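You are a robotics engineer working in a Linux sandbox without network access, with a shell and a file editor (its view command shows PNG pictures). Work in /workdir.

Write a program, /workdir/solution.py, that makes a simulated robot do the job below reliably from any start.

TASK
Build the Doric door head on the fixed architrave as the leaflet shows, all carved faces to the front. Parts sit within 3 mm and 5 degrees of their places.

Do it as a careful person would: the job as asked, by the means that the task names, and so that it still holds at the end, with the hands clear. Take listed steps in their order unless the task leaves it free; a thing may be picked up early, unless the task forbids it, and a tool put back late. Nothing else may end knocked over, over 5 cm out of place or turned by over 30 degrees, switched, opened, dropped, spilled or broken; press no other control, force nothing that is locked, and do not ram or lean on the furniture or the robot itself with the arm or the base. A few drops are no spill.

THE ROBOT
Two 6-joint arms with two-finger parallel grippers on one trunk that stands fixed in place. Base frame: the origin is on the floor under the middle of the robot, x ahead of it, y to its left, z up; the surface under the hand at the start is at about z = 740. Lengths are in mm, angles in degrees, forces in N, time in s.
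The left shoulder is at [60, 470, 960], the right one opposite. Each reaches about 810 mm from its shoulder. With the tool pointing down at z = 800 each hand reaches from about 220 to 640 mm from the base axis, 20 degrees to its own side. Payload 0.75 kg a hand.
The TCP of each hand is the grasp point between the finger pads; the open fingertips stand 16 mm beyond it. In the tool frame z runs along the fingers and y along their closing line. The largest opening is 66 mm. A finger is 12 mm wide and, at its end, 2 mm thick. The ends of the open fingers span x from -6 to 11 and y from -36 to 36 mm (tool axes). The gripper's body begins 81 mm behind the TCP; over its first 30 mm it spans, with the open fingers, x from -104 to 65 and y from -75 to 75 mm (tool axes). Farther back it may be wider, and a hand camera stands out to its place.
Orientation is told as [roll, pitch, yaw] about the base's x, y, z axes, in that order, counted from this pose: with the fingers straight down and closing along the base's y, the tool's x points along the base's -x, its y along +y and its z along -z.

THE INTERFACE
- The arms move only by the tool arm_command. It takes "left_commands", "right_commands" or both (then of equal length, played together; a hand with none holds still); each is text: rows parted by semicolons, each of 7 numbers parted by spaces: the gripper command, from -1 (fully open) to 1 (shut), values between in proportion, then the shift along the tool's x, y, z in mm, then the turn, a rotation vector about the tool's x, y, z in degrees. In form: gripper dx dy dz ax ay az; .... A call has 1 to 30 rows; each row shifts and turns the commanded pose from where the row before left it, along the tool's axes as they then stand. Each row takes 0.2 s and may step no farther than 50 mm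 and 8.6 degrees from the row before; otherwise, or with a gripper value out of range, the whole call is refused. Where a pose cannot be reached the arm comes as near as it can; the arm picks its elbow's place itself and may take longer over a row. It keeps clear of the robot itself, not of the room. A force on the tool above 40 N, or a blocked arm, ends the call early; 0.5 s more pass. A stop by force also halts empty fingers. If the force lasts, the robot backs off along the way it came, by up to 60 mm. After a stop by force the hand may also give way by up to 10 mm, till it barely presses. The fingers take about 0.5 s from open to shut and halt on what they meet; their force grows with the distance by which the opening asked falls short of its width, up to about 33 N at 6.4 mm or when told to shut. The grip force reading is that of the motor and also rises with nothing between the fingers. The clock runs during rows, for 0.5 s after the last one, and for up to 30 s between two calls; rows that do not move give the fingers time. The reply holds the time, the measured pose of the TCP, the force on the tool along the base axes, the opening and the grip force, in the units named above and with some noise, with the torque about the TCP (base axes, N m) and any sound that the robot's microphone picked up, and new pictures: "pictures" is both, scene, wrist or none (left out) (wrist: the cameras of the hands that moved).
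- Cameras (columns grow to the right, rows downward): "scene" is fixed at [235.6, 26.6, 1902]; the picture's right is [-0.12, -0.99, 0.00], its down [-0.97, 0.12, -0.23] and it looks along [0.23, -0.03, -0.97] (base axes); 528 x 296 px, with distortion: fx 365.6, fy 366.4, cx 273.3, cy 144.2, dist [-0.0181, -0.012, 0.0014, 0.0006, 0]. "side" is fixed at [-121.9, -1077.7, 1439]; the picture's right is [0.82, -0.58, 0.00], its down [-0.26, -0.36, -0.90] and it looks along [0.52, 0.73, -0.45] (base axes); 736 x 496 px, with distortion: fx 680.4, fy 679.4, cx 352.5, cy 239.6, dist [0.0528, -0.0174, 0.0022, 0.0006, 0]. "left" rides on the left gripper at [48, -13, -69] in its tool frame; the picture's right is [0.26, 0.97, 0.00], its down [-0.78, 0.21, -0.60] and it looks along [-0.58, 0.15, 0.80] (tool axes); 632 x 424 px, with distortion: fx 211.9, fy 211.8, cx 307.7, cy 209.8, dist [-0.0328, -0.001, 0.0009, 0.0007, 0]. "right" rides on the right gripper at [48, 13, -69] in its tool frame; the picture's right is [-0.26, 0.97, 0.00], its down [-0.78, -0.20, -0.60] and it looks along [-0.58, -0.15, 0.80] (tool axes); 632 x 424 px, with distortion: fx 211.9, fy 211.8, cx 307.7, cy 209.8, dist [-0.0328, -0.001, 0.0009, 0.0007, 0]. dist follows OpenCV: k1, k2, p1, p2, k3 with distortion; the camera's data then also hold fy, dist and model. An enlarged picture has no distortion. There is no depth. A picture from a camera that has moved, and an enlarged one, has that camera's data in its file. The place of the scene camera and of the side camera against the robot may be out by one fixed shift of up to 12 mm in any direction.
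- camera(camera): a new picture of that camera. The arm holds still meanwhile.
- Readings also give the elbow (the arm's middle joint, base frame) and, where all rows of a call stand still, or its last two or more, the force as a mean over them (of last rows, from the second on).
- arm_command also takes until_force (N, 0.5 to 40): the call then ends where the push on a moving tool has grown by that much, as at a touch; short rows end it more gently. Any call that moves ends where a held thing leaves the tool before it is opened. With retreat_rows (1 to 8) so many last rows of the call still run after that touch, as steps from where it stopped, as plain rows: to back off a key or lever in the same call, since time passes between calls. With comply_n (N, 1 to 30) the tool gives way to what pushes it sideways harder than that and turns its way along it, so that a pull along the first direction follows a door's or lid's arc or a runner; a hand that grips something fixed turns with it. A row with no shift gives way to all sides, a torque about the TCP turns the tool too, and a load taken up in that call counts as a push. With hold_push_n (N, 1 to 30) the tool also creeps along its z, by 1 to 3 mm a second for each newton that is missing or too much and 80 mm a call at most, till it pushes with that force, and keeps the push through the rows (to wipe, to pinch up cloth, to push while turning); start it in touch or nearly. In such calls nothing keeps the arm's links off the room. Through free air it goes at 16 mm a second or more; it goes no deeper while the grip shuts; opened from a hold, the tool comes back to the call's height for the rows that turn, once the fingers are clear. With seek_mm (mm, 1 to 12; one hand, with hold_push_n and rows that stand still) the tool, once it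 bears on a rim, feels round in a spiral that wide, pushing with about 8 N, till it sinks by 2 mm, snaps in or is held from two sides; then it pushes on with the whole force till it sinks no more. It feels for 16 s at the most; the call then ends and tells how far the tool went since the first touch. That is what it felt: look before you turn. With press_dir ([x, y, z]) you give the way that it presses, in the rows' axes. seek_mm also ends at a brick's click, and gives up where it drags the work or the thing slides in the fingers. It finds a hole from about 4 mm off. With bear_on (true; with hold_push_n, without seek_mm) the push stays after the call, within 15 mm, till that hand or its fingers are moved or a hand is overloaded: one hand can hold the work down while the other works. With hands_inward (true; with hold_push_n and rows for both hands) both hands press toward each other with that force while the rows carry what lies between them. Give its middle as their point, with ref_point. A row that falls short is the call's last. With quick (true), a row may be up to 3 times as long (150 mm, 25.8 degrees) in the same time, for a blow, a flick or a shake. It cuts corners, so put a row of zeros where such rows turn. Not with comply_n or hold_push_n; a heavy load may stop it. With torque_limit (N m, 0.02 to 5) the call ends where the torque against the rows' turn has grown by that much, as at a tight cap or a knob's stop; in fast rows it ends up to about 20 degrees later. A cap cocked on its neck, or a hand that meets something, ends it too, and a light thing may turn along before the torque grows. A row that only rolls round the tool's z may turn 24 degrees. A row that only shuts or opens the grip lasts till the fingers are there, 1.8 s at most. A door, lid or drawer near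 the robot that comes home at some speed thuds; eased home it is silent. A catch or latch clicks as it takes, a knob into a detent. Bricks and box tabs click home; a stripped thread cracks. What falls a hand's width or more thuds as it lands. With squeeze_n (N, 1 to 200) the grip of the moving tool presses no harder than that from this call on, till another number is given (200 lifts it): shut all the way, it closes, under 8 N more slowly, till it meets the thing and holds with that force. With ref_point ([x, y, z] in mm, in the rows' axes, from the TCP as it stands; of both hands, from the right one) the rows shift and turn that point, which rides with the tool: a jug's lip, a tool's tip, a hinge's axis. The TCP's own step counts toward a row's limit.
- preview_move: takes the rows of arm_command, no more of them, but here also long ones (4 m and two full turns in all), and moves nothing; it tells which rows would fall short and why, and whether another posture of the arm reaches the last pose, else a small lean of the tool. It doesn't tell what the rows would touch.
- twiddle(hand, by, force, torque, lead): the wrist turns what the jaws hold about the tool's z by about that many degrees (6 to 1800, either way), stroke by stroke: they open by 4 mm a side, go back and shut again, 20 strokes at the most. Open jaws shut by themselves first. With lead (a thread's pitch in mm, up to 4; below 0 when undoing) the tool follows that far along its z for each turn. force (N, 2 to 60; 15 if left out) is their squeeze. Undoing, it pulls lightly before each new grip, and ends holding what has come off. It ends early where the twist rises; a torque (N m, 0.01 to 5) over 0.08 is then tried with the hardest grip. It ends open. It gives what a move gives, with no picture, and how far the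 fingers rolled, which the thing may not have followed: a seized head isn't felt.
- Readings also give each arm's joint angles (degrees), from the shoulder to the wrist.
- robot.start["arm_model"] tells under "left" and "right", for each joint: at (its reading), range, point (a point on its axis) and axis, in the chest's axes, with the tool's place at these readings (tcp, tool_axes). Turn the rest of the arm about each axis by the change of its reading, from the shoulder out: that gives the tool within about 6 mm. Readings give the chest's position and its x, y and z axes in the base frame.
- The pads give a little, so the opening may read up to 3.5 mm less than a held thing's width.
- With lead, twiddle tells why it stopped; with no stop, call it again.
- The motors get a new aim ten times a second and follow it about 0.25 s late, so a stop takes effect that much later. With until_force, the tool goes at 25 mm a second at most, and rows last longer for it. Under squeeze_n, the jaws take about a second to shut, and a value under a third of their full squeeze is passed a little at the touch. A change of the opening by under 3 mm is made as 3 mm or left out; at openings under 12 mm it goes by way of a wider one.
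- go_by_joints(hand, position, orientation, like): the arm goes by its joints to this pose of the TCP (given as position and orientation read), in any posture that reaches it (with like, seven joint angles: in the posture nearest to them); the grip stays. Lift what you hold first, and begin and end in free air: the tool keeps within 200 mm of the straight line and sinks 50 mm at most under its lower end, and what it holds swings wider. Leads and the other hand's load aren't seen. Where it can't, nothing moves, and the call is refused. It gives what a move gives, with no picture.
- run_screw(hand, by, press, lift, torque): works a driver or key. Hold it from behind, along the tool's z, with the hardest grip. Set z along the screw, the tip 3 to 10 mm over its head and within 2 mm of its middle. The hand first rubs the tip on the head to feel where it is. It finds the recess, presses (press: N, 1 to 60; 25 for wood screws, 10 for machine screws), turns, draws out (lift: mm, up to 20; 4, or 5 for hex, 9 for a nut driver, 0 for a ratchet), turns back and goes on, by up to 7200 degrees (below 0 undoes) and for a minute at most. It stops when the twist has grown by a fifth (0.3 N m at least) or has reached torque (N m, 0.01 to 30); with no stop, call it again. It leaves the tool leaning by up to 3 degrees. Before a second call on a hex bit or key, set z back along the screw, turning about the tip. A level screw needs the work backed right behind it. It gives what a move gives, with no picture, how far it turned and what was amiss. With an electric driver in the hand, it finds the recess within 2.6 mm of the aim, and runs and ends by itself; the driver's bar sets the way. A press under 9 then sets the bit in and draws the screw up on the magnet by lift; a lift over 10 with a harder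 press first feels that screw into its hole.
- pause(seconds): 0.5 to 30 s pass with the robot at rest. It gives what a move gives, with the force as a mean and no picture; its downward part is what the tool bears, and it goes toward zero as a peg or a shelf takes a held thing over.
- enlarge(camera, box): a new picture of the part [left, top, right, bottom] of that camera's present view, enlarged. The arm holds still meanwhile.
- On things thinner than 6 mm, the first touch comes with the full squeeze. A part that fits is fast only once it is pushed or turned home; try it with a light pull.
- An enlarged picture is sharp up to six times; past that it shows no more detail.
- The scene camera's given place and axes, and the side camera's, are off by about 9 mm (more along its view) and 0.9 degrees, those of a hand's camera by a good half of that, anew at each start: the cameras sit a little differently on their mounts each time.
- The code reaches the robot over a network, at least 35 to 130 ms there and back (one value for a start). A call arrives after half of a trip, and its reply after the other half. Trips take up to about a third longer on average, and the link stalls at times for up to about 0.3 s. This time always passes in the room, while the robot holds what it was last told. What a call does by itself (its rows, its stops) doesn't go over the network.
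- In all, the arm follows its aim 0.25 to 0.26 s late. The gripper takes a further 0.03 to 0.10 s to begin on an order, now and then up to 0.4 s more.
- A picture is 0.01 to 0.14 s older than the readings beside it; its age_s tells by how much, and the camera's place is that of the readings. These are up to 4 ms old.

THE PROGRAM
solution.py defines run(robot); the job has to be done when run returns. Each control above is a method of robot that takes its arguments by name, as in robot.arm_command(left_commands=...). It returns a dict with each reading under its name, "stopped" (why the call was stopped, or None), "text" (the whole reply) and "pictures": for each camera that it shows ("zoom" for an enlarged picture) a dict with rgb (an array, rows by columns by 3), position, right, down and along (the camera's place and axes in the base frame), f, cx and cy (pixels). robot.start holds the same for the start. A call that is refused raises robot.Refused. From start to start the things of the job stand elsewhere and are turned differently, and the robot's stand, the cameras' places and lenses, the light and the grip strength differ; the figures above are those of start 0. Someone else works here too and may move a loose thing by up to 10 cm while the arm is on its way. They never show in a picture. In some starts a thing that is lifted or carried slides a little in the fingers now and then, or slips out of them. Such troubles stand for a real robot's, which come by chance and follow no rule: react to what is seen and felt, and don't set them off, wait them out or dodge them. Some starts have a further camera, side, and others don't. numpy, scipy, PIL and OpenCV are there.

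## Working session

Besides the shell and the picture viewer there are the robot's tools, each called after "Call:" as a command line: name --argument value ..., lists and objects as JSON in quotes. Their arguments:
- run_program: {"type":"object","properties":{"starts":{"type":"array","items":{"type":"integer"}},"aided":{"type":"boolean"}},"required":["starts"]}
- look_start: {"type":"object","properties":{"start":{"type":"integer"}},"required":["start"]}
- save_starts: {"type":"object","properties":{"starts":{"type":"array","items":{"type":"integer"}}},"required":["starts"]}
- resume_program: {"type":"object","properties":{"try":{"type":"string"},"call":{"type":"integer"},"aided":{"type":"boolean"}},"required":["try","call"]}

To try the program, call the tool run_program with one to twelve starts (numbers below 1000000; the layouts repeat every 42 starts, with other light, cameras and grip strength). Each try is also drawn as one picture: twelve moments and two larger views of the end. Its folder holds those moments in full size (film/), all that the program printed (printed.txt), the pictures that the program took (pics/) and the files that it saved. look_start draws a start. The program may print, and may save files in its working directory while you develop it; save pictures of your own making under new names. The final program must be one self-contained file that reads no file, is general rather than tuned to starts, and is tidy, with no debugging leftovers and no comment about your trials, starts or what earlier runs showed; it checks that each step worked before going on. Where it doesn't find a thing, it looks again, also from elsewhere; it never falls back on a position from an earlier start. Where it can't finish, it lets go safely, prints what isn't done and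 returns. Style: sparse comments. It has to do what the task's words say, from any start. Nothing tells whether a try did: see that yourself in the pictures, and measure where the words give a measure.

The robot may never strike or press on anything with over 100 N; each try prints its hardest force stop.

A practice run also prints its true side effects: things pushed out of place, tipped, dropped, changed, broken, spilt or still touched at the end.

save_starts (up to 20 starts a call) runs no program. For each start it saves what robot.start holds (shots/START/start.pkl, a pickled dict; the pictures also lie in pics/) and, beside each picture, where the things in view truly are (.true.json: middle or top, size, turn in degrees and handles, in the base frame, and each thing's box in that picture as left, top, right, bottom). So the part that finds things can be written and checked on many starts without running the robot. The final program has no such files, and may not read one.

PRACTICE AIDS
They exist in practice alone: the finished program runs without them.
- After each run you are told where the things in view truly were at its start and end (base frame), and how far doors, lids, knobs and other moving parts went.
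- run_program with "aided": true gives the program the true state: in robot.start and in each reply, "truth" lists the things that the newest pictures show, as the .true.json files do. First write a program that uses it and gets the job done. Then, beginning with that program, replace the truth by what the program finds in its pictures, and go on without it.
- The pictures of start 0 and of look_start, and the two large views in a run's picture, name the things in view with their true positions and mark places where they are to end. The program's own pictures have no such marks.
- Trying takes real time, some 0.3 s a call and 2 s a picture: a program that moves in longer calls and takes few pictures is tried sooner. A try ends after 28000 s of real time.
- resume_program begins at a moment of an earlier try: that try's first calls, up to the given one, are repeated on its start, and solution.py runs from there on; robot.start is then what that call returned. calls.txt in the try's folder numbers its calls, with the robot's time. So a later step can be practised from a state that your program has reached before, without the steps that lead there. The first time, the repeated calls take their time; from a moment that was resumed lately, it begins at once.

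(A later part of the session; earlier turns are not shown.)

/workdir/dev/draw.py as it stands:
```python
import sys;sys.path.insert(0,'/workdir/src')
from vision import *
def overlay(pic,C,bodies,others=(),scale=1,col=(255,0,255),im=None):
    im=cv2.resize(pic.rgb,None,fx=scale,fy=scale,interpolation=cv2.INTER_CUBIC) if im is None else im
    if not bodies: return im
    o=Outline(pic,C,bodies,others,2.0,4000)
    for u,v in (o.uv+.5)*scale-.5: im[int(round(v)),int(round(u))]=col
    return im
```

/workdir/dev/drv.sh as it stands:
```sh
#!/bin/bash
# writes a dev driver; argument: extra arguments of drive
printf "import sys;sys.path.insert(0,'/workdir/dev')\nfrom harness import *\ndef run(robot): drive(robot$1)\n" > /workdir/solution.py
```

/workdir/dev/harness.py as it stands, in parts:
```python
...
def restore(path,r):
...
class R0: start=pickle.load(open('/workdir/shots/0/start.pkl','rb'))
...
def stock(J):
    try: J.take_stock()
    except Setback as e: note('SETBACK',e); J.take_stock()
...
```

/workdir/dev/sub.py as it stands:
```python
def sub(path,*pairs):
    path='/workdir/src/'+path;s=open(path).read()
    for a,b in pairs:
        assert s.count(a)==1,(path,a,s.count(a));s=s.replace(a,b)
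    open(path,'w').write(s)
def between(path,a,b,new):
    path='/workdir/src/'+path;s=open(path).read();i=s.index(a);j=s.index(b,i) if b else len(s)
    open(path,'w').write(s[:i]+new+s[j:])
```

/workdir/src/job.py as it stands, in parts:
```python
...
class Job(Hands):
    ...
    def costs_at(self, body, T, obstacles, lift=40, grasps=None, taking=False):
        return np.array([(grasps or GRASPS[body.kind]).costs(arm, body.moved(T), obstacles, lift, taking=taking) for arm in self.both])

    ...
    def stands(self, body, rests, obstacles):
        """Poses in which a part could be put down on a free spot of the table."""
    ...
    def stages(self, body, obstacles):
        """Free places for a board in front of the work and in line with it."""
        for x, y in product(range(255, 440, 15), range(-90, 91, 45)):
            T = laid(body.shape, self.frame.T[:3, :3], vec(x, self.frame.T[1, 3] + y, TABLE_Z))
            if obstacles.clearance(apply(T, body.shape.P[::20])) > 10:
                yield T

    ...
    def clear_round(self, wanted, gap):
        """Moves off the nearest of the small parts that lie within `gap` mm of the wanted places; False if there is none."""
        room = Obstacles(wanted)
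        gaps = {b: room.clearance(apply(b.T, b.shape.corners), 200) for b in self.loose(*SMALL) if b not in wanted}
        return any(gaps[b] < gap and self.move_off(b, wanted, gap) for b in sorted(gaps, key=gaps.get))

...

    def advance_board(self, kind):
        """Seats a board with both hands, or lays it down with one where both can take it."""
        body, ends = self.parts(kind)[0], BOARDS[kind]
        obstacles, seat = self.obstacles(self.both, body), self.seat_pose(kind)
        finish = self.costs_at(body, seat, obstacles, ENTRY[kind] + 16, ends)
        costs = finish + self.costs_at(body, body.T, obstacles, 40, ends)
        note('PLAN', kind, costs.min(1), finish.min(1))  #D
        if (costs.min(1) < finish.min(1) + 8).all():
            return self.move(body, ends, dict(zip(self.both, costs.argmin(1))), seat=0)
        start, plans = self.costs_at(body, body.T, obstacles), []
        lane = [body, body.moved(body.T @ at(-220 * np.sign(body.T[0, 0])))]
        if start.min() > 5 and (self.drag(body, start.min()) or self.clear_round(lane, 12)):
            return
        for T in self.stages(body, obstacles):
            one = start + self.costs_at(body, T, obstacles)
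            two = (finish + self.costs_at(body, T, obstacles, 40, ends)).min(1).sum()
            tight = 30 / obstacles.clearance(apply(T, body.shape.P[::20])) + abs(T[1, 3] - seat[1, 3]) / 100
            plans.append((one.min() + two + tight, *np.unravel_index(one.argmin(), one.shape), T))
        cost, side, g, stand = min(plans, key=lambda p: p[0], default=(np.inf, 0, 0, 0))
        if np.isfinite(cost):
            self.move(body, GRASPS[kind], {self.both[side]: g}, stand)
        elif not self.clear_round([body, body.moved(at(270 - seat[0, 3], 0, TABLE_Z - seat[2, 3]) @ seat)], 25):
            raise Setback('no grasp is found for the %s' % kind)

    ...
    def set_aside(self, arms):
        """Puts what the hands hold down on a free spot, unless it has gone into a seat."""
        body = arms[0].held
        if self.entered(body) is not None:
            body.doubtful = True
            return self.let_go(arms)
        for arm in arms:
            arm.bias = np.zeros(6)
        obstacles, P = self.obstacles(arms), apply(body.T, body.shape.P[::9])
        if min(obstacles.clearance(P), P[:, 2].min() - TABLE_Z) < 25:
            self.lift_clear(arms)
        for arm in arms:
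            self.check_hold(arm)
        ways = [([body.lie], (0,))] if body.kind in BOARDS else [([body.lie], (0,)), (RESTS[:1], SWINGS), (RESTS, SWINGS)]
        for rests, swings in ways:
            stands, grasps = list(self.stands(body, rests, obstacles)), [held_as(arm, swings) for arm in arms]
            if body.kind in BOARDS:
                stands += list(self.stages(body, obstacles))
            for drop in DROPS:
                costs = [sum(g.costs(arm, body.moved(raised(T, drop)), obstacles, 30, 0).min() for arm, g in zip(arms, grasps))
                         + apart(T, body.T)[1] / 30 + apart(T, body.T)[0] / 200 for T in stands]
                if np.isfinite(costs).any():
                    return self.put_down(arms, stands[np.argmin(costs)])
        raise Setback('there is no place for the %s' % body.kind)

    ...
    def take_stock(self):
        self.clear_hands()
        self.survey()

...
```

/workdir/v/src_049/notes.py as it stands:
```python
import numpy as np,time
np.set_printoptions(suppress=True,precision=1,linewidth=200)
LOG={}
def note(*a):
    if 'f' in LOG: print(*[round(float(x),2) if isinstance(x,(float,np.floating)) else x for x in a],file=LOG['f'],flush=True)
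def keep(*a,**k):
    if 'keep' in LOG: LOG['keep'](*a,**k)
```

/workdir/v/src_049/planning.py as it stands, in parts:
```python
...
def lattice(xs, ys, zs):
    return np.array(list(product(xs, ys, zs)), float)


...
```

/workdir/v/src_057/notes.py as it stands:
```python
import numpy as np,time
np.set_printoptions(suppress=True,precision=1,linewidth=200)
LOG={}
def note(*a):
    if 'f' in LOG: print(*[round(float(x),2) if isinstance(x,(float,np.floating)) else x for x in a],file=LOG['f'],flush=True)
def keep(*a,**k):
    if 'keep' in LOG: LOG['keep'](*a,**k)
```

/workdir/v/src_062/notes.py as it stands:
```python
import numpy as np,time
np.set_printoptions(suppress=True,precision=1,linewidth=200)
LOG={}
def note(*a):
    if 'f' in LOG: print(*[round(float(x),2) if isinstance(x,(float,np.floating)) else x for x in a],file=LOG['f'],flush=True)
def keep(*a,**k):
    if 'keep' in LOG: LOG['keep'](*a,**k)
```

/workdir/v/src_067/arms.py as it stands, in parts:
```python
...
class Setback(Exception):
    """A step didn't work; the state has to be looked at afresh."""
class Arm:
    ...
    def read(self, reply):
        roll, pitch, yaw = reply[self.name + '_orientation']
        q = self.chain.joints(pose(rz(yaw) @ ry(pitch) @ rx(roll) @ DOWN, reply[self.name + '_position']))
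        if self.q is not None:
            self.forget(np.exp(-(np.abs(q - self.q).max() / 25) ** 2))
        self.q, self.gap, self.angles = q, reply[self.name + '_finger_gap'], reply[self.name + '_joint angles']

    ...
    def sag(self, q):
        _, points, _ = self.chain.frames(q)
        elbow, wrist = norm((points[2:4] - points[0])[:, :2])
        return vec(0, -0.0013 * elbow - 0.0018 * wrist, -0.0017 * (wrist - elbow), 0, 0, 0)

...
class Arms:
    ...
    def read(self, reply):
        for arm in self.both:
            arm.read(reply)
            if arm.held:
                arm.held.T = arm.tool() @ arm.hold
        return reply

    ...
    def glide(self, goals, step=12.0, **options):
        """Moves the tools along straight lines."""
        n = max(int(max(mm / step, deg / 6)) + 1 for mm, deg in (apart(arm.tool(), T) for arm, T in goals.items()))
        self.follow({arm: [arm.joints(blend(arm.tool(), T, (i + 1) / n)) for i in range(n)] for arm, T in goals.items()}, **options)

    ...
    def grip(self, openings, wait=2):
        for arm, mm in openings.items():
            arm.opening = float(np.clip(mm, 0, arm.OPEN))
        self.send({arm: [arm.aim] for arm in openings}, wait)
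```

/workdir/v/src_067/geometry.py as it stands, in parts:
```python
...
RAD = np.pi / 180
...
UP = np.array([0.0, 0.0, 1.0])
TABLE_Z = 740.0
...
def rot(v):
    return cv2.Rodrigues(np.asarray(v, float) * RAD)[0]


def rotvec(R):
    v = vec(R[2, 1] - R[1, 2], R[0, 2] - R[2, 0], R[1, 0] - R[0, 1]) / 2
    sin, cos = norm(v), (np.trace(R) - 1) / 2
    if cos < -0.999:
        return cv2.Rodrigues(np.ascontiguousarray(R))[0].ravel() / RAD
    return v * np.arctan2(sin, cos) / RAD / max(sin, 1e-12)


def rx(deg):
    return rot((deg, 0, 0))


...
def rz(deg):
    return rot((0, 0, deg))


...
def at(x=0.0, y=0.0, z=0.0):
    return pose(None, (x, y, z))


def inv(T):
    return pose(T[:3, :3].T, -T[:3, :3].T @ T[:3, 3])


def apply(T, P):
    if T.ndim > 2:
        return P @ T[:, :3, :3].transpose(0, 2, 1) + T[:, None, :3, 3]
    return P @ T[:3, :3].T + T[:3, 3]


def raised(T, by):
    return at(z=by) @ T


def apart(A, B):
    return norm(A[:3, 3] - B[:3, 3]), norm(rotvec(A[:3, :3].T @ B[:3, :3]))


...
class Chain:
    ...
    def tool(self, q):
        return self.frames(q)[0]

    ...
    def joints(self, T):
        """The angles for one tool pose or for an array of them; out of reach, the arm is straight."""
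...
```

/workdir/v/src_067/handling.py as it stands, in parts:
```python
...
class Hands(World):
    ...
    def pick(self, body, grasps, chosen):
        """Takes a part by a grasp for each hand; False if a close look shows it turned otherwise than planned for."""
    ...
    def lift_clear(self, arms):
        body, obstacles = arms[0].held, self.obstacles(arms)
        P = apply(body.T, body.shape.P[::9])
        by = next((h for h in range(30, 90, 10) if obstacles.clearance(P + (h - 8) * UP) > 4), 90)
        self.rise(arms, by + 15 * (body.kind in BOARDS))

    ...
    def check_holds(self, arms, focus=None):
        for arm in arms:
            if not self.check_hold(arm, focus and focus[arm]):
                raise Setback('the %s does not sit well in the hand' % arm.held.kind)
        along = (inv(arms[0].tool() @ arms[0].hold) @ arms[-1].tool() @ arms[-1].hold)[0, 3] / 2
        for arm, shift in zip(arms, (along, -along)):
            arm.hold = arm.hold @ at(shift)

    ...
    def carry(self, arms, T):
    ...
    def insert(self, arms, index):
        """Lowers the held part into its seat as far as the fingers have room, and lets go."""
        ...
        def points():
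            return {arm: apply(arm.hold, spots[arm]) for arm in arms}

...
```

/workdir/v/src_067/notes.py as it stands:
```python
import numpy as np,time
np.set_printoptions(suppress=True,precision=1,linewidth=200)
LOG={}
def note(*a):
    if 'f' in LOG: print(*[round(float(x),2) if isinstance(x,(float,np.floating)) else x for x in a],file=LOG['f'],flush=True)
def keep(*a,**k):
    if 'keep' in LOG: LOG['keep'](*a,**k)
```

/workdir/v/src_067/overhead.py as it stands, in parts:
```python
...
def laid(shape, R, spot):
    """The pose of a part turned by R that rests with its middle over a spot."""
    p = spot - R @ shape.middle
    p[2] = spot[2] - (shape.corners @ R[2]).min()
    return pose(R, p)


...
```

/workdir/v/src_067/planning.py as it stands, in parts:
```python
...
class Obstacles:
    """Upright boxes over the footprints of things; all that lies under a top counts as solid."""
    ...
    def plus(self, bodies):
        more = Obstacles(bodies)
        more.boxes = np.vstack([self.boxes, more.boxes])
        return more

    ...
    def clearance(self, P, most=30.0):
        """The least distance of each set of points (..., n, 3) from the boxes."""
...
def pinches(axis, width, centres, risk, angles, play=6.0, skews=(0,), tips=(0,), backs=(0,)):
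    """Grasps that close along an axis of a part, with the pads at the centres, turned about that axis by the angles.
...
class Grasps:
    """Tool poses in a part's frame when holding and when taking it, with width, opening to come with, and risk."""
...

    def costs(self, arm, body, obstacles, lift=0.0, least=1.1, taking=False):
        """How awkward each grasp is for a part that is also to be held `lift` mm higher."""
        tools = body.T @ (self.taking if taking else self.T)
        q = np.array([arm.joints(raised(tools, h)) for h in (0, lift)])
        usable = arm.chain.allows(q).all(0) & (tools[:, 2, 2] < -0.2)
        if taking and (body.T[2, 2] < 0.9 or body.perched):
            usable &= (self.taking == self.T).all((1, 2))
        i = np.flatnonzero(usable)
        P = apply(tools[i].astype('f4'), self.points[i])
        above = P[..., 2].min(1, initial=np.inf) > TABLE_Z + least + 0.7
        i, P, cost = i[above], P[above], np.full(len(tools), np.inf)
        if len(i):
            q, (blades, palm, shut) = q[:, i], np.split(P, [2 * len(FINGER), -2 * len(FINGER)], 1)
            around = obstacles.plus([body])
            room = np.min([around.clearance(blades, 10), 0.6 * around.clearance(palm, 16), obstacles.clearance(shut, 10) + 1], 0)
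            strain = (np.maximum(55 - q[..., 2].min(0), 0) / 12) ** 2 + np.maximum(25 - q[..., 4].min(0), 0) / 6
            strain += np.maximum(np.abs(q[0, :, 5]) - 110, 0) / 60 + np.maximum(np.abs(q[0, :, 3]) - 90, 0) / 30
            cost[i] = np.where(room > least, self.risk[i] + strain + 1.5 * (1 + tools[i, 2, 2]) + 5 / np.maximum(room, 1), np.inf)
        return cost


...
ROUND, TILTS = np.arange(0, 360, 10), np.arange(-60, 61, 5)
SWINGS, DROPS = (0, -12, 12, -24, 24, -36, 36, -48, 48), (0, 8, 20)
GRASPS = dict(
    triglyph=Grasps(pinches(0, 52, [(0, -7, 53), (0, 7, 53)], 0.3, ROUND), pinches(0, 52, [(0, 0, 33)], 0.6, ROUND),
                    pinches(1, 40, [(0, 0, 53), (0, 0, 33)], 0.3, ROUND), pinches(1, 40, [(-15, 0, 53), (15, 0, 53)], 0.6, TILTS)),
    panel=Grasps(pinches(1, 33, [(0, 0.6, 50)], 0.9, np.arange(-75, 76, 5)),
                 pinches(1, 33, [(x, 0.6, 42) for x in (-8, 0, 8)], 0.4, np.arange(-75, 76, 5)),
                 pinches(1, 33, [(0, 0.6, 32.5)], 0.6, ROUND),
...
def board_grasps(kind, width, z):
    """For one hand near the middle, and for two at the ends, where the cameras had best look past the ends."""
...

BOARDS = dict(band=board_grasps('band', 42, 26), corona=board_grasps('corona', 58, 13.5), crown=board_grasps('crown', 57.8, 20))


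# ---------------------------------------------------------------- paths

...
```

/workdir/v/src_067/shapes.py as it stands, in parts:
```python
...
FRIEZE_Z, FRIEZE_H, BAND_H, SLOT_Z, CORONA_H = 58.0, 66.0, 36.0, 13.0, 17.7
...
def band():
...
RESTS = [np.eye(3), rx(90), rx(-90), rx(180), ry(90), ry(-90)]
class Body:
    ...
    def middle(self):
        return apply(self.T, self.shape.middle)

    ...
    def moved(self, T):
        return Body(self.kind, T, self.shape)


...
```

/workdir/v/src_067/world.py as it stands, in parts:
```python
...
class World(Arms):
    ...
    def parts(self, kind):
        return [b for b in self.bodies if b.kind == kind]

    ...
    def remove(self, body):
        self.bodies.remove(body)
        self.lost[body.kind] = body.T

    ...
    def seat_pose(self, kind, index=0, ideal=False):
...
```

```bash
cd /workdir; cp -r src v/src_068; python - <<'E'
import sys;sys.path.insert(0,'dev')
from sub import *
sub('planning.py',("crown=board_grasps('crown', 57.8, 20))\n","""crown=board_grasps('crown', 57.8, 20))
TOPPLED = Grasps(*(pinches(2, BAND_H, [(x, y, BAND_H / 2)], (x / 20) ** 2, TILTS + turn)
                   for x in (-42, 0, 42) for y, turn in ((-10, 0), (10, 180))))
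"""))
sub('job.py',("""    def advance_board(self, kind):
""",'''    def stand_up(self, band):
        """Sets a band that lies on its side down on an edge, past its balance, so that it falls upright."""
        obstacles, lean = self.obstacles(self.both, band), rot(0.4 * rotvec(band.lie))
        start, upright = self.costs_at(band, band.T, obstacles, 40, TOPPLED), rz(np.arctan2(band.T[1, 0], band.T[0, 0]) / RAD)
        near = [laid(band.shape, upright, spot) for spot in lattice(range(310, 551, 60), band.middle[1] + np.arange(-120, 121, 30), [TABLE_Z])]
        plans = []
        for place in (*near, *self.stages(band, obstacles), *self.stands(band, RESTS[:1], obstacles)):
            room = obstacles.clearance(apply(place, band.shape.P[::20]))
            if room > 14:
                T = laid(band.shape, place[:3, :3] @ lean, np.r_[place[:2, 3], TABLE_Z])
                plans.append((start + self.costs_at(band, T, obstacles, 40, TOPPLED) + 60 / room + sum(apart(T, band.T)) / 100, T))
        costs, T = min(plans, key=lambda p: p[0].min(), default=(start + np.inf, None))
        note('STAND UP', start.min(), len(plans), costs.min(), T if T is None else T[:3, 3], T if T is None else T[:3, 0])  #D
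        if np.isinf(costs.min()):
            if self.clear_round([band], 120):
                return
            raise Setback('the band cannot be stood up')
        side, g = np.unravel_index(costs.argmin(), costs.shape)
        arm = self.both[side]
        if self.pick(band, TOPPLED, {arm: g}):
            self.lift_clear([arm])
            self.check_holds([arm])
            self.carry([arm], raised(T, 22))
            for height, step in ((6, 12), (-2, 3)):
                self.glide({arm: raised(T, height) @ inv(arm.hold)}, step)
            arm.held, arm.bias = None, np.zeros(6)
            self.remove(band)
            self.grip({arm: arm.release})
            self.glide({arm: arm.tool() @ at(z=-50)}, 6)
            self.take_stock()

    def advance_board(self, kind):
'''),
("""        obstacles, seat = self.obstacles(self.both, body), self.seat_pose(kind)
""","""        if kind == 'band' and abs(body.T[2, 1]) > 0.7:
            return self.stand_up(body)
        obstacles, seat = self.obstacles(self.both, body), self.seat_pose(kind)
"""),
("""        ways = [([body.lie], (0,))] if body.kind in BOARDS else [([body.lie], (0,)), (RESTS[:1], SWINGS), (RESTS, SWINGS)]
        for rests, swings in ways:
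""","""        others = [(RESTS[:3], (0,))] if body.kind in BOARDS else [(RESTS[:1], SWINGS), (RESTS, SWINGS)]
        for rests, swings in [([body.lie], (0,))] + others:
"""))
E
bash dev/drv.sh ",limit=6"
```

```text
(no output)
```

Call:
run_program --starts '[142]'

```text
start 142: the program ran to its end; ended at 1122 s after 726 calls; force stops 0; side effects: none; picture: runs/076_start142/film.png
truly, at the start (base frame, mm): grooved triglyph middle [384.0, -341.0, 779.0], turned -66.0 degrees; grooved triglyph middle [439.0, -489.0, 779.0], turned -62.0 degrees; grooved triglyph middle [496.0, -387.0, 779.0], turned -93.0 degrees; grooved triglyph middle [528.0, -561.0, 779.0], turned -88.0 degrees; rosette panel middle [683.0, -310.0, 773.0], turned -123.0 degrees; rosette panel middle [618.0, -527.0, 773.0], turned -85.0 degrees; rosette panel middle [620.0, -413.0, 773.0], turned -78.0 degrees; slotted dentil band middle [706.0, 150.0, 762.0], turned 0.0 degrees; dovetailed dentil middle [370.0, -17.0, 751.0], turned -81.0 degrees; dovetailed dentil middle [508.0, -89.0, 751.0], turned -110.0 degrees; dovetailed dentil middle [378.0, -122.0, 751.0], turned -95.0 degrees; dovetailed dentil middle [480.0, -33.0, 751.0], turned -48.0 degrees; dovetailed dentil middle [509.0, -186.0, 751.0], turned -114.0 degrees; dovetailed dentil middle [444.0, -196.0, 751.0], turned -95.0 degrees; dovetailed dentil middle [345.0, -172.0, 751.0], turned -107.0 degrees; dovetailed dentil middle [461.0, -315.0, 751.0], turned -55.0 degrees
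truly, at the end (base frame, mm): grooved triglyph middle [570.0, -291.0, 837.0], turned -90.0 degrees; grooved triglyph middle [570.0, -63.0, 837.0], turned -90.0 degrees; grooved triglyph middle [570.0, 51.0, 837.0], turned -90.0 degrees; grooved triglyph middle [570.0, -177.0, 837.0], turned -90.0 degrees; rosette panel middle [570.0, -6.0, 831.0], turned -90.0 degrees; rosette panel middle [570.0, -120.0, 831.0], turned -90.0 degrees; rosette panel middle [570.0, -234.0, 831.0], turned -90.0 degrees; slotted dentil band middle [569.0, -120.0, 886.0], turned -90.0 degrees; dovetailed dentil middle [543.0, 55.0, 888.0], turned -90.0 degrees; dovetailed dentil middle [543.0, -45.0, 888.0], turned -90.0 degrees; dovetailed dentil middle [543.0, -295.0, 888.0], turned -90.0 degrees; dovetailed dentil middle [543.0, -145.0, 888.0], turned -90.0 degrees; dovetailed dentil middle [543.0, 5.0, 888.0], turned -90.0 degrees; dovetailed dentil middle [543.0, -195.0, 888.0], turned -90.0 degrees; dovetailed dentil middle [543.0, -245.0, 888.0], turned -90.0 degrees; dovetailed dentil middle [543.0, -95.0, 888.0], turned -90.0 degrees
Setback: a part has been moved
The door head is built.
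```

```bash
cd /workdir; grep -n -E "SAVED|PLAN|DRAG|PICK band|PUT" runs/076_start142/log.txt | sed -n 14,50p | cut -c1-160; cat dev/spy.py | head -50
```

```text
322:SAVED 194 t 312.8 real 190.22 cpu 47.03
323:PLAN panel 2 5.35 15.58 2.55 2.79 False
366:SAVED 223 t 359.5 real 219.53 cpu 52.73
367:PLAN panel 0 7.18 18.85 2.84 4.34 False
405:SAVED 249 t 396.8 real 244.52 cpu 56.38
406:PLAN panel 1 6.62 15.85 2.77 3.86 False
459:SAVED 285 t 448.2 real 277.69 cpu 60.93
479:SAVED 293 t 476.7 real 290.59 cpu 63.53
480:PLAN band [2.8 inf] [1.4 1. ]
481:DRAG band -180
482:PICK band [694.9 155.9 762.5] [('l', np.int64(16), np.float64(42.0), array([-184.8,    0. ,   26. ]), array([ 0.3,  0. , -0.9]))]
491:SAVED 304 t 503.2 real 303.98 cpu 64.1
492:PLAN band [3.2 inf] [1.4 1. ]
493:PICK band [516.2 154.4 762.7] [('l', np.int64(166), np.float64(42.0), array([ 0.,  0., 26.]), array([ 0.3,  0. , -0.9]))]
502:PUT band [ 270. -115.  740.] [  0.    0.  -90.1]
509:SAVED 322 t 542.2 real 326.9 cpu 65.46
510:PLAN band [4.4 2.2] [1.4 1. ]
511:PICK band [ 269.8 -116.   762.5] [('l', np.int64(6), np.float64(42.0), array([-184.8,    0. ,   26. ]), array([ 0. , -0.7, -0.7])), ('r', np.int64(183), np.
599:SAVED 366 t 585.7 real 368.08 cpu 69.43
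600:PLAN dentil 5 2.28 14.22 1.11 1.17 False
644:SAVED 397 t 628.9 real 400.66 cpu 72.18
645:PLAN dentil 7 2.29 14.2 1.11 1.18 False
679:SAVED 421 t 657.1 real 424.17 cpu 74.15
680:PLAN dentil 6 2.29 14.2 1.11 1.18 False
713:SAVED 444 t 684.1 real 447.03 cpu 76.23
714:PLAN dentil 0 2.5 14.3 1.22 1.27 False
748:SAVED 469 t 718.7 real 472.67 cpu 78.13
749:PLAN dentil 4 2.63 14.56 1.39 1.24 False
784:SAVED 495 t 755.2 real 503.79 cpu 80.18
785:PLAN dentil 2 2.75 14.49 1.37 1.37 False
823:SAVED 523 t 787.3 real 530.46 cpu 82.13
824:PLAN dentil 1 3.86 14.85 2.02 1.85 False
862:SAVED 551 t 822.0 real 557.97 cpu 84.04
863:PLAN dentil 3 6.45 15.01 5.07 1.37 False
896:SAVED 575 t 856.8 real 588.72 cpu 85.79
941:SAVED 583 t 882.8 real 601.21 cpu 88.17
942:PLAN corona [7.9 inf] [2.9 1.7]
import sys,pickle,time;sys.path.insert(0,'/workdir/src');sys.path.insert(0,'/workdir/dev')
import numpy as np
np.set_printoptions(suppress=True,precision=2,linewidth=200)
class Spy:
    "records every call and reply"
    def __init__(s,robot,name='calls.pkl'):
        s.r=robot;s.start=robot.start;s.Refused=robot.Refused;s.f=open(name,'wb');s.n=0;s.t=0;s.real=0;pickle.dump(('start',{},robot.start),s.f)
    def __getattr__(s,k):
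        def call(**a):
            t=time.time();r=getattr(s.r,k)(**a);s.real+=time.time()-t;s.n+=1;s.t=r.get('t',s.t);s.last=r;pickle.dump((k,a,r),s.f);s.f.flush();return r
        return call
def load(path):
    f=open(path,'rb');out=[]
    while True:
        try: out.append(pickle.load(f))
        except (EOFError,pickle.UnpicklingError): return out
class Replay:
    class Refused(Exception): pass
    def __init__(s,path): s.L=load(path);s.start=s.L[0][2];s.n=0;s.t=0;s.real=0
    def seek(s,k):
        while s.L[s.n+1][0]!=k: s.n+=1
    def __getattr__(s,k):
        def call(**a):
            s.n+=1;assert s.L[s.n][0]==k,(s.n,k,s.L[s.n][0]);return s.L[s.n][2]
        return call
```

```bash
cd /workdir; cat >> dev/harness.py <<'E'
def graft(J):
    "takes over another try's moment: readings anew, then a survey"
    J.read(J.robot.start)
    for a in J.both: a.known_aim=False;a.aim=a.q+a.sag(a.q);a.held=None;a.parked=True;a.opening=a.gap
    stock(J)
E
bash dev/drv.sh ",'076_start142/state293.pkl',limit=4,before=graft,until=lambda J:J.undone()['band']==0"
```

```text
(no output)
```

Call:
resume_program --try "075_start142" --call 322

```text
start 142: the program ran to its end; ended at 621 s after 74 calls; force stops 0; side effects: none; picture: runs/077_start142/film.png
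truly, at the start (base frame, mm): grooved triglyph middle [384.0, -341.0, 779.0], turned -66.0 degrees; grooved triglyph middle [439.0, -489.0, 779.0], turned -62.0 degrees; grooved triglyph middle [496.0, -387.0, 779.0], turned -93.0 degrees; grooved triglyph middle [528.0, -561.0, 779.0], turned -88.0 degrees; rosette panel middle [683.0, -310.0, 773.0], turned -123.0 degrees; rosette panel middle [618.0, -527.0, 773.0], turned -85.0 degrees; rosette panel middle [620.0, -413.0, 773.0], turned -78.0 degrees; slotted dentil band middle [706.0, 150.0, 762.0], turned 0.0 degrees; dovetailed dentil middle [370.0, -17.0, 751.0], turned -81.0 degrees; dovetailed dentil middle [508.0, -89.0, 751.0], turned -110.0 degrees; dovetailed dentil middle [378.0, -122.0, 751.0], turned -95.0 degrees; dovetailed dentil middle [480.0, -33.0, 751.0], turned -48.0 degrees; dovetailed dentil middle [509.0, -186.0, 751.0], turned -114.0 degrees; dovetailed dentil middle [444.0, -196.0, 751.0], turned -95.0 degrees; dovetailed dentil middle [345.0, -172.0, 751.0], turned -107.0 degrees; dovetailed dentil middle [461.0, -315.0, 751.0], turned -55.0 degrees
truly, at the end (base frame, mm): grooved triglyph middle [570.0, 51.0, 837.0], turned -90.0 degrees; grooved triglyph middle [570.0, -63.0, 837.0], turned -90.0 degrees; grooved triglyph middle [570.0, -291.0, 837.0], turned -89.0 degrees; grooved triglyph middle [570.0, -177.0, 837.0], turned -90.0 degrees; rosette panel middle [571.0, -7.0, 831.0], turned -90.0 degrees; rosette panel middle [570.0, -121.0, 831.0], turned -90.0 degrees; rosette panel middle [570.0, -234.0, 831.0], turned -90.0 degrees; slotted dentil band middle [522.0, 210.0, 763.0], turned -3.0 degrees; dovetailed dentil middle [370.0, -17.0, 751.0], turned -81.0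 degrees; dovetailed dentil middle [508.0, -89.0, 751.0], turned -110.0 degrees; dovetailed dentil middle [378.0, -122.0, 751.0], turned -95.0 degrees; dovetailed dentil middle [480.0, -33.0, 751.0], turned -48.0 degrees; dovetailed dentil middle [509.0, -186.0, 751.0], turned -114.0 degrees; dovetailed dentil middle [444.0, -196.0, 751.0], turned -95.0 degrees; dovetailed dentil middle [345.0, -172.0, 751.0], turned -107.0 degrees; dovetailed dentil middle [461.0, -315.0, 751.0], turned -55.0 degrees
Setback: the band cannot be stood up
Setback: the band cannot be stood up
Setback: the band cannot be stood up
```

```bash
cd /workdir; cut -c1-190 runs/077_start142/log.txt | grep -v -E "stays|still (dentil|tri|panel)" | head -60; ls runs/077_start142
```

```text
  still corona 0.28 4.55 1.66
  still band 0.0 5.23 0.16
  still crown 0.66 0.03 0.05
  found corona 0.28 [672.  255.2 753.3] [-0.   0.  -4.6]
   facing corona 34.79
  found band 0.38 [512.1 213.6 761. ] [-90.    2.4  -2.6]
SAVED 304 t 0 real 3.53 cpu 6.13
  look l blur 1.19 score 0.49 367 [ 0.  -0.   0.1 -0.2 -0.   0.1] []
   # 14
  refit corona 0.77 122 [ 1.  -2.6  0.   0.   0.   0.9]
SAVED 307 t 548.3 real 8.29 cpu 6.27
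  look l blur 0.96 score 0.58 402 [-0.1  0.1 -0.6  0.1  0.  -0.2] []
   # 16
  refit band 0.66 218 [ 0.5 -0.7  0.1  0.  -0.2  0. ]
SAVED 309 t 551.3 real 10.06 cpu 6.46
STAND UP 0.94 24 inf [429.3 169.7 752.3] [ 1.  -0.1  0. ]
SETBACK 310 the band cannot be stood up
  still corona 0.29 2.51 0.82
  still band 0.37 0.84 0.14
  still crown 0.66 0.03 0.05
  found corona 0.29 [671.8 254.9 753.3] [-0.  -0.  -4.5]
   facing corona 36.3
  found band 0.37 [512.1 213.6 761. ] [-90.    2.4  -2.6]
SAVED 324 t 560.4 real 17.33 cpu 11.3
  look l blur 1.14 score 0.49 364 [ 0.   0.5 -0.5 -0.1 -0.   0. ] []
   # 33
  refit corona 0.77 121 [-0.2 -1.6 -0.  -0.   0.   0.8]
SAVED 326 t 571.6 real 21.61 cpu 11.45
  look l blur 0.95 score 0.55 399 [-0.1  0.2 -0.4  0.   0.  -0.1] []
   # 35
  refit band 0.58 227 [ 0.4 -0.6  0.1  0.  -0.2  0. ]
SAVED 328 t 574.6 real 23.3 cpu 11.65
STAND UP 0.93 24 inf [429.3 169.8 752.3] [ 1.  -0.1  0. ]
SETBACK 329 the band cannot be stood up
  still corona 0.27 2.22 1.0
  still band 0.37 0.71 0.13
  still crown 0.66 0.03 0.05
  found corona 0.27 [671.9 255.5 753.3] [-0.   0.  -4.7]
   facing corona 33.54
  found band 0.38 [512.1 213.6 761. ] [-90.    2.4  -2.6]
SAVED 343 t 583.5 real 30.56 cpu 16.51
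  look l blur 1.12 score 0.51 349 [ 0.  -0.2  0.4 -0.2 -0.   0.1] []
   # 52
  refit corona 0.74 129 [ 1.7 -2.9  0.   0.   0.   1. ]
SAVED 345 t 594.6 real 34.64 cpu 16.66
  look l blur 0.94 score 0.56 385 [ 0.1  0.1 -0.5  0.1 -0.  -0.1] []
   # 54
  refit band 0.65 221 [ 0.6 -0.6  0.1  0.  -0.2  0. ]
SAVED 347 t 597.7 real 36.41 cpu 16.84
STAND UP 0.96 24 inf [429.3 169.8 752.3] [ 1.  -0.1  0. ]
SETBACK 348 the band cannot be stood up
  still corona 0.28 2.95 0.81
  still band 0.36 0.84 0.12
  still crown 0.66 0.03 0.05
  found corona 0.29 [671.8 254.8 753.3] [-0.  -0.  -4.5]
   facing corona 35.87
  found band 0.36 [512.1 213.6 761. ] [-90.    2.4  -2.6]
SAVED 362 t 606.5 real 44.04 cpu 21.41
  look l blur 1.1 score 0.57 342 [ 0.  -0.2  0.4 -0.2 -0.   0.1] []
   # 71
calls.pkl
calls.txt
film
film.png
log.txt
pics
printed.txt
seen.pkl
solution.py
state304.pkl
state307.pkl
state309.pkl
state324.pkl
state326.pkl
state328.pkl
state343.pkl
state345.pkl
state347.pkl
state362.pkl
state364.pkl
state366.pkl
state367.pkl
survey11.jpg
survey31.jpg
survey50.jpg
survey69.jpg
```

```bash
cd /workdir; cat > /tmp/su.py <<'E'
import sys;sys.path.insert(0,'/workdir/dev')
from harness import *
class R: start=R0.start;n=0
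J=restore('/workdir/runs/077_start142/state309.pkl',R)
band=J.parts('band')[0];obstacles=J.obstacles(J.both,band)
print(band.T, rotvec(band.lie))
lean=rot(0.4*rotvec(band.lie))
start=J.costs_at(band,band.T,obstacles,40,TOPPLED)
print(np.isfinite(start).sum(1))
upright=rz(np.arctan2(band.T[1,0],band.T[0,0])/RAD)
near=[laid(band.shape,upright,spot) for spot in lattice(range(310,551,60),band.middle[1]+np.arange(-120,121,30),[TABLE_Z])]
none=Obstacles([])
for name,places in (('near',near),('stages',list(J.stages(band,obstacles))),('stands',list(J.stands(band,RESTS[:1],obstacles)))):
  for place in places:
    room=obstacles.clearance(apply(place,band.shape.P[::20]))
    if room>14:
        T=laid(band.shape,place[:3,:3]@lean,np.r_[place[:2,3],TABLE_Z])
        c=J.costs_at(band,T,obstacles,40,TOPPLED);c0=J.costs_at(band,T,none,40,TOPPLED)
        g=int(start[0].argmin());tool=T@TOPPLED.T[g]
        print(name,place[:2,3],rotvec(place[:3,:3])[2].round(),round(room),c.min(1),c0.min(1),(start+c).min(1),'low',(apply(tool,TOPPLED.points[g])[:,2].min()-TABLE_Z).round(1),J.both[0].joints(tool).round())
E
python /tmp/su.py
```

```text
[[  1.    0.    0.1 511.3]
 [ -0.1  -0.    1.  190.4]
 [  0.   -1.    0.  761.1]
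 [  0.    0.    0.    1. ]] [-90.   0.   0.]
[71  0]
near [430.  182.9] -3.0 30 [inf inf] [inf inf] [inf inf] low 7.0 [-51.  75.  31.  33. 113. -44.]
near [490.  152.9] -3.0 17 [inf inf] [inf inf] [inf inf] low 7.0 [-48.  84.  11.  38. 119. -34.]
near [490.  182.9] -3.0 29 [inf inf] [inf inf] [inf inf] low 7.0 [-47.  84.  11.  38. 118. -33.]
near [550.  152.9] -3.0 20 [inf inf] [inf inf] [inf inf] low 7.0 [-45.  84.  11.  40. 117. -31.]
near [550.  182.9] -3.0 25 [inf inf] [inf inf] [inf inf] low 7.0 [-43.  84.  11.  40. 116. -30.]
stages [ 255. -205.] -90.0 30 [inf inf] [inf inf] [inf inf] low 7.0 [-87.  84.  11.  51.  83.  -2.]
stages [ 255. -160.] -90.0 30 [inf inf] [inf inf] [inf inf] low 7.0 [-87.  84.  11.  51.  83.  -2.]
stages [ 255. -115.] -90.0 30 [inf inf] [inf inf] [inf inf] low 7.0 [-87.  73.  35.  53.  75. -12.]
stages [255. -70.] -90.0 30 [inf inf] [inf inf] [inf inf] low 7.0 [-87.  60.  62.  56.  68. -24.]
stages [255. -25.] -90.0 30 [inf inf] [inf inf] [inf inf] low 7.0 [-87.  53.  79.  59.  63. -33.]
stages [ 270. -205.] -90.0 25 [inf inf] [inf inf] [inf inf] low 7.0 [-86.  84.  11.  51.  82.  -1.]
stages [ 270. -160.] -90.0 28 [inf inf] [inf inf] [inf inf] low 7.0 [-86.  84.  11.  51.  82.  -1.]
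stages [ 270. -115.] -90.0 25 [inf inf] [inf inf] [inf inf] low 7.0 [-86.  73.  35.  53.  74. -11.]
stages [270. -70.] -90.0 28 [inf inf] [inf inf] [inf inf] low 7.0 [-85.  61.  62.  57.  67. -24.]
stages [270. -25.] -90.0 25 [inf inf] [inf inf] [inf inf] low 7.0 [-85.  53.  79.  60.  62. -32.]
stages [ 285. -160.] -90.0 15 [inf inf] [inf inf] [inf inf] low 7.0 [-85.  84.  11.  51.  81.  -0.]
stages [285. -70.] -90.0 15 [inf inf] [inf inf] [inf inf] low 7.0 [-84.  61.  61.  57.  66. -23.]
stands [275.  50.] 90.0 25 [inf inf] [inf inf] [inf inf] low 7.0 [ -46.   69.   44.  -41.  104. -132.]
stands [275.  50.] -90.0 25 [inf inf] [inf inf] [inf inf] low 7.0 [-84.  43. 101.  67.  56. -45.]
stands [275. -75.] 90.0 23 [inf inf] [inf inf] [inf inf] low 7.0 [ -53.   84.   11.  -49.  112. -150.]
stands [275. -75.] -90.0 23 [inf inf] [inf inf] [inf inf] low 7.0 [-85.  62.  59.  56.  67. -22.]
stands [275. 250.] 90.0 30 [inf inf] [inf inf] [inf inf] low 7.0 [ -28.   46.   93.  -27.   88. -106.]
stands [275. 250.] -90.0 30 [inf inf] [inf inf] [inf inf] low 7.0 [-79.  29. 145.  93.  51. -82.]
stands [ 275. -250.] -90.0 24 [inf inf] [inf inf] [inf inf] low 7.0 [-86.  84.  11.  51.  82.  -1.]
```

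```bash
cd /workdir; python - <<'E'
import sys;sys.path.insert(0,'dev')
from sub import *
sub('planning.py',("least=1.1, taking=False):","least=1.1, taking=False, beneath=False):"),
("""        \"\"\"How awkward each grasp is for a part that is also to be held `lift` mm higher.\"\"\"
""","""        \"\"\"How awkward each grasp is for a part that is also to be held `lift` mm higher; `beneath` lets a finger under it.\"\"\"
"""),
("around = obstacles.plus([body])","around = obstacles if beneath else obstacles.plus([body])"))
between('job.py',"        obstacles, lean = self.obstacles(self.both, band)","        costs, T = min(plans",'''        obstacles, lean = self.obstacles(self.both, band), rot(0.4 * rotvec(band.lie))
        start, plans = self.costs_at(band, band.T, obstacles, 40, TOPPLED), []
        for spot, yaw in product(lattice(range(260, 501, 40), range(-350, 351, 50), [TABLE_Z]), range(0, 360, 30)):
            T = laid(band.shape, rz(yaw) @ lean, spot)
            room = obstacles.clearance(apply(laid(band.shape, rz(yaw), spot), band.shape.P[::20]))
            if room > 20:
                end = [TOPPLED.costs(arm, band.moved(T), obstacles, 40, beneath=True) for arm in self.both]
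                plans.append((start + end + 60 / room + sum(apart(T, band.T)) / 100, T))
''')
E
cat > /tmp/su.py <<'E'
import sys;sys.path.insert(0,'/workdir/dev')
from harness import *
class R: start=R0.start;n=0
J=restore('/workdir/runs/077_start142/state309.pkl',R)
notes.LOG['f']=sys.stdout
band=J.parts('band')[0]
def pick(b,G,ch): print('pick',ch,[(b.T@G.T[g])[:3] for g in ch.values()]);return False
J.pick=pick
t=time.time();J.stand_up(band);print(time.time()-t)
E
python /tmp/su.py
```

```text
STAND UP 0.94 61 6.9 [328.5 193.4 752.3] [ 0.5 -0.9  0. ]
pick {<arms.Arm object at 0x7f6fb8bfc590>: np.int64(128)} [array([[ -1. ,   0.1,  -0.2, 515.6],
       [  0.1,   1. ,   0. , 208.2],
       [  0.2,   0. ,  -1. , 778.7]])]
1.0341157913208008
```

Call:
resume_program --try "075_start142" --call 322

```text
start 142: the program ran to its end; ended at 667 s after 104 calls; force stops 0; side effects: none; picture: runs/078_start142/film.png
truly, at the start (base frame, mm): grooved triglyph middle [384.0, -341.0, 779.0], turned -66.0 degrees; grooved triglyph middle [439.0, -489.0, 779.0], turned -62.0 degrees; grooved triglyph middle [496.0, -387.0, 779.0], turned -93.0 degrees; grooved triglyph middle [528.0, -561.0, 779.0], turned -88.0 degrees; rosette panel middle [683.0, -310.0, 773.0], turned -123.0 degrees; rosette panel middle [618.0, -527.0, 773.0], turned -85.0 degrees; rosette panel middle [620.0, -413.0, 773.0], turned -78.0 degrees; slotted dentil band middle [706.0, 150.0, 762.0], turned 0.0 degrees; dovetailed dentil middle [370.0, -17.0, 751.0], turned -81.0 degrees; dovetailed dentil middle [508.0, -89.0, 751.0], turned -110.0 degrees; dovetailed dentil middle [378.0, -122.0, 751.0], turned -95.0 degrees; dovetailed dentil middle [480.0, -33.0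, 751.0], turned -48.0 degrees; dovetailed dentil middle [509.0, -186.0, 751.0], turned -114.0 degrees; dovetailed dentil middle [444.0, -196.0, 751.0], turned -95.0 degrees; dovetailed dentil middle [345.0, -172.0, 751.0], turned -107.0 degrees; dovetailed dentil middle [461.0, -315.0, 751.0], turned -55.0 degrees
truly, at the end (base frame, mm): grooved triglyph middle [570.0, 51.0, 837.0], turned -90.0 degrees; grooved triglyph middle [570.0, -63.0, 837.0], turned -90.0 degrees; grooved triglyph middle [570.0, -291.0, 837.0], turned -90.0 degrees; grooved triglyph middle [570.0, -177.0, 837.0], turned -90.0 degrees; rosette panel middle [571.0, -6.0, 831.0], turned -90.0 degrees; rosette panel middle [570.0, -120.0, 831.0], turned -90.0 degrees; rosette panel middle [570.0, -234.0, 831.0], turned -90.0 degrees; slotted dentil band middle [568.0, -119.0, 886.0], turned -90.0 degrees; dovetailed dentil middle [370.0, -17.0, 751.0], turned -81.0 degrees; dovetailed dentil middle [508.0, -89.0, 751.0], turned -110.0 degrees; dovetailed dentil middle [378.0, -122.0, 751.0], turned -95.0 degrees; dovetailed dentil middle [480.0, -33.0, 751.0], turned -48.0 degrees; dovetailed dentil middle [509.0, -186.0, 751.0], turned -114.0 degrees; dovetailed dentil middle [444.0, -196.0, 751.0], turned -95.0 degrees; dovetailed dentil middle [345.0, -172.0, 751.0], turned -107.0 degrees; dovetailed dentil middle [461.0, -315.0, 751.0], turned -55.0 degrees
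```

```bash
cd /workdir; cut -c1-190 runs/078_start142/log.txt | grep -v -E "stays|still (dentil|tri|panel)|settle|#" | sed -n 12,50p
```

```text
  refit band 0.66 218 [ 0.6 -0.7  0.1  0.  -0.2 -0. ]
SAVED 309 t 552.3 real 10.44 cpu 7.09
STAND UP 0.95 61 6.9 [328.5 193.4 752.3] [ 0.5 -0.9  0. ]
PICK band [512.6 212.9 761.1] [('l', np.int64(128), np.float64(36.0), array([  0., -10.,  18.]), array([-0.2,  0. , -1. ]))]
  look l blur 1.09 score 0.62 236 [ 0.4  0.3 -0.5 -0.  -0.  -0. ] []
  refit band 0.65 340 [-1.5  0.7  1.   0.2  0.   0. ]
  gaps [35.8]
  look l blur 0.74 score 0.6 235 [-0.1  0.  -0.4 -0.  -0.  -0.1] []
  refit band 0.7 320 [-0.1  0.1  1.4  0.3 -0.4  0.2]
  still corona 0.76 1.84 0.1
  still crown 0.66 0.04 0.05
  found band 0.68 [325.6 191.9 762.5] [  0.1   0.  -59.9]
SAVED 336 t 590.3 real 35.09 cpu 12.22
  look l blur 1.05 score 0.54 160 [-0.1  0.5 -0.4  0.1  0.1  0. ] []
  refit band 0.56 591 [-0.5 -0.9  0.1  0.1 -0.1  0.1]
SAVED 338 t 599.5 real 38.53 cpu 12.44
PLAN band [inf 3.2] [1.4 1. ]
PICK band [325.1 191.  762.6] [('l', np.int64(170), np.float64(42.0), array([ 0.,  0., 26.]), array([ 0.1, -0.1, -1. ]))]
  look l blur 0.9 score 0.48 742 [ 0.  -0.4 -0.1  0.   0.1  0.1] []
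  refit band 0.77 222 [ 0.1 -0.2 -0.1 -0.  -0.1 -0. ]
  gaps [41.6]
  look l blur 0.65 score 0.49 620 [ 0.1 -0.1 -0.   0.   0.   0.1] []
  refit band 0.7 216 [ 0.1  0.3 -0.2 -0.   0.4 -0. ]
PUT band [270. -70. 740.] [  0.    0.  -90.1]
  look l blur 1.12 score 0.59 370 [-0.2  0.2  0.4  0.   0.1  0.1] []
  refit band 0.75 215 [-0.   0.1 -0.   0.  -0.   0. ]
  look l blur 0.67 score 0.55 319 [-0.1  0.1  0.   0.   0.1 -0. ] []
  refit band 0.77 227 [-1.6 -0.2 -0.  -0.  -0.   0.2]
SAVED 353 t 623.0 real 52.97 cpu 13.75
PLAN band [4.9 2.3] [1.4 1. ]
PICK band [267.9 -70.1 762.5] [('l', np.int64(6), np.float64(42.0), array([-184.8,    0. ,   26. ]), array([ 0. , -0.7, -0.7])), ('r', np.int64(185), np.float64(42.0), array([184.8,   0. ,  
  look l blur 0.95 score 0.48 214 [-0.1  0.1 -0.4  0.   0.  -0. ] []
  refit band 0.62 190 [-0.1 -1.7  0.1 -0.2  0.1 -0.1]
  look r blur 0.91 score 0.48 206 [-0.2 -0.1 -0.1 -0.   0.   0. ] []
  refit band 0.64 208 [ 0.3  1.9  0.   0.4 -0.1  0.1]
  gaps [41.6, 41.6]
  look l blur 0.82 score 0.48 201 [-0.   0.1 -0.3  0.   0.  -0. ] []
  refit band 0.59 132 [ 2.2  0.1 -0.9  0.3 -0.   0.6]
  look r blur 0.88 score 0.47 212 [-0.1 -0.  -0.  -0.   0.   0. ] []
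```

View /workdir/runs/078_start142/film.png

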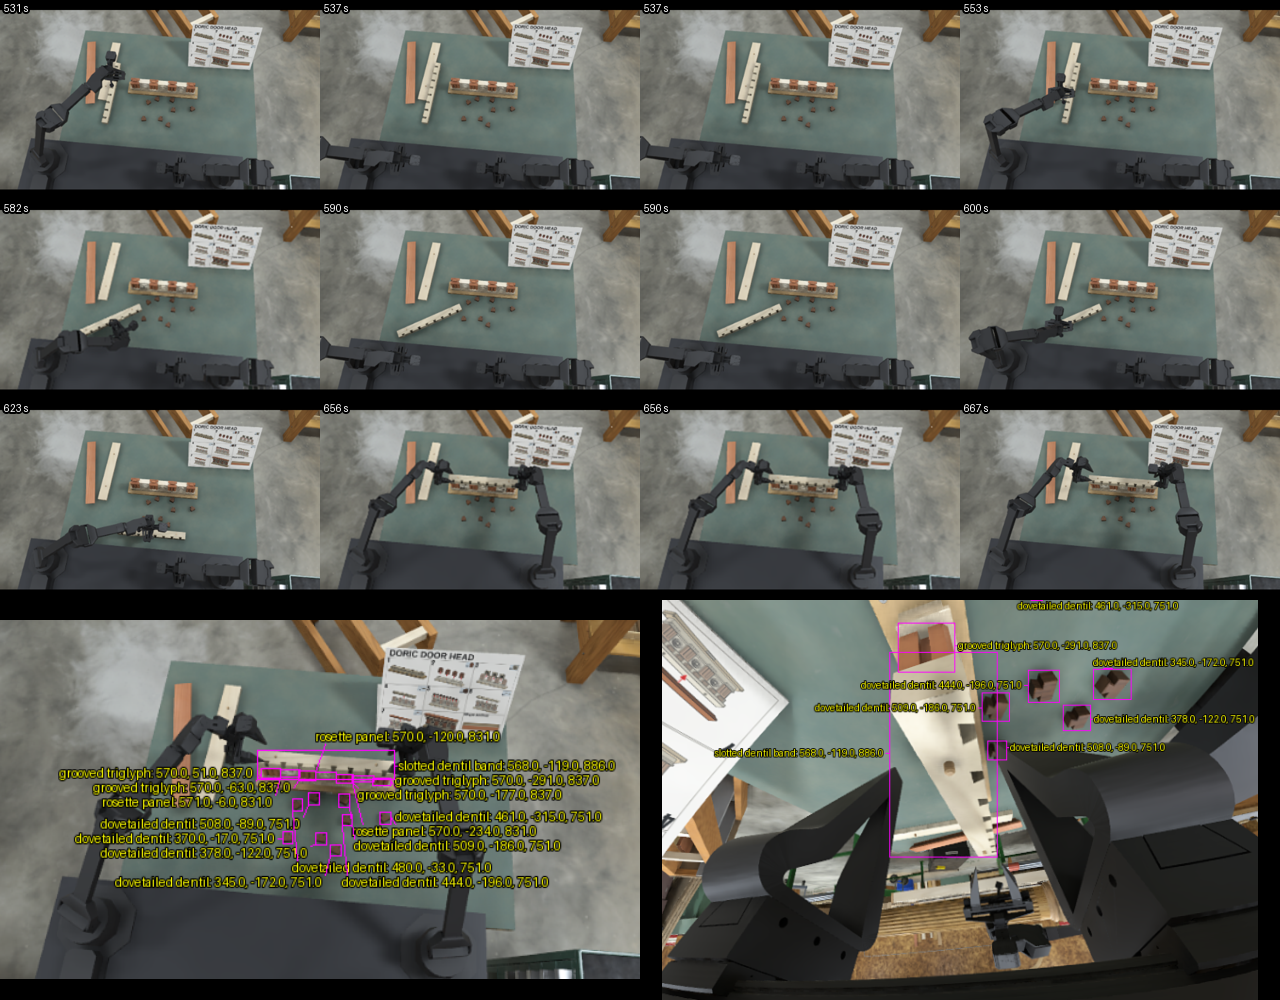

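```bash
cd /workdir; cat >> dev/harness.py <<'E'
def toppler(*signs,seed=0):
    "practice only: lays the band on its side somewhere, then lets the job stand it up; several times"
    def before(J):
        import random
        R=random.Random(seed)
        for k,sign in enumerate(signs):
            band=J.parts('band')[0];obstacles=J.obstacles(J.both,band);G=GRASPS['band']
            start=J.costs_at(band,band.T,obstacles);plans=[]
            for spot,yaw in product(lattice(range(260,501,40),range(-350,351,50),[TABLE_Z+14]),range(0,360,30)):
                T=laid(band.shape,rz(yaw)@rx(sign*64),spot)
                if obstacles.clearance(apply(raised(T,-14),band.shape.P[::20]))>20:
                    c=start+[G.costs(arm,band.moved(T),obstacles,40,beneath=True) for arm in J.both]
                    if c.min()<10: plans.append((c,T))
            c,T=R.choice(plans);side,g=np.unravel_index(c.argmin(),c.shape);arm=J.both[side]
            note('TOPPLE',sign,len(plans),T[:3,3],T[:3,0])
            J.pick(band,G,{arm:g});J.lift_clear([arm]);J.check_holds([arm]);J.carry([arm],raised(T,15));J.glide({arm:T@inv(arm.hold)},5)
            arm.held=None;J.remove(band);J.grip({arm:60});J.glide({arm:arm.tool()@at(z=-50)},6);stock(J)
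            if k<len(signs)-1:
                for _ in range(8):
                    b=J.parts('band')
                    if b and not any(x.doubtful for x in J.bodies) and b[0].T[2,2]>0.9: break
                    try: J.step()
                    except Setback as e: note('SETBACK',e);stock(J)
    return before
E
bash dev/drv.sh ",'076_start142/state304.pkl',limit=4,before=toppler(1,1,-1,1,-1,seed=1),until=lambda J:J.undone()['band']==0"
```

```text
(no output)
```

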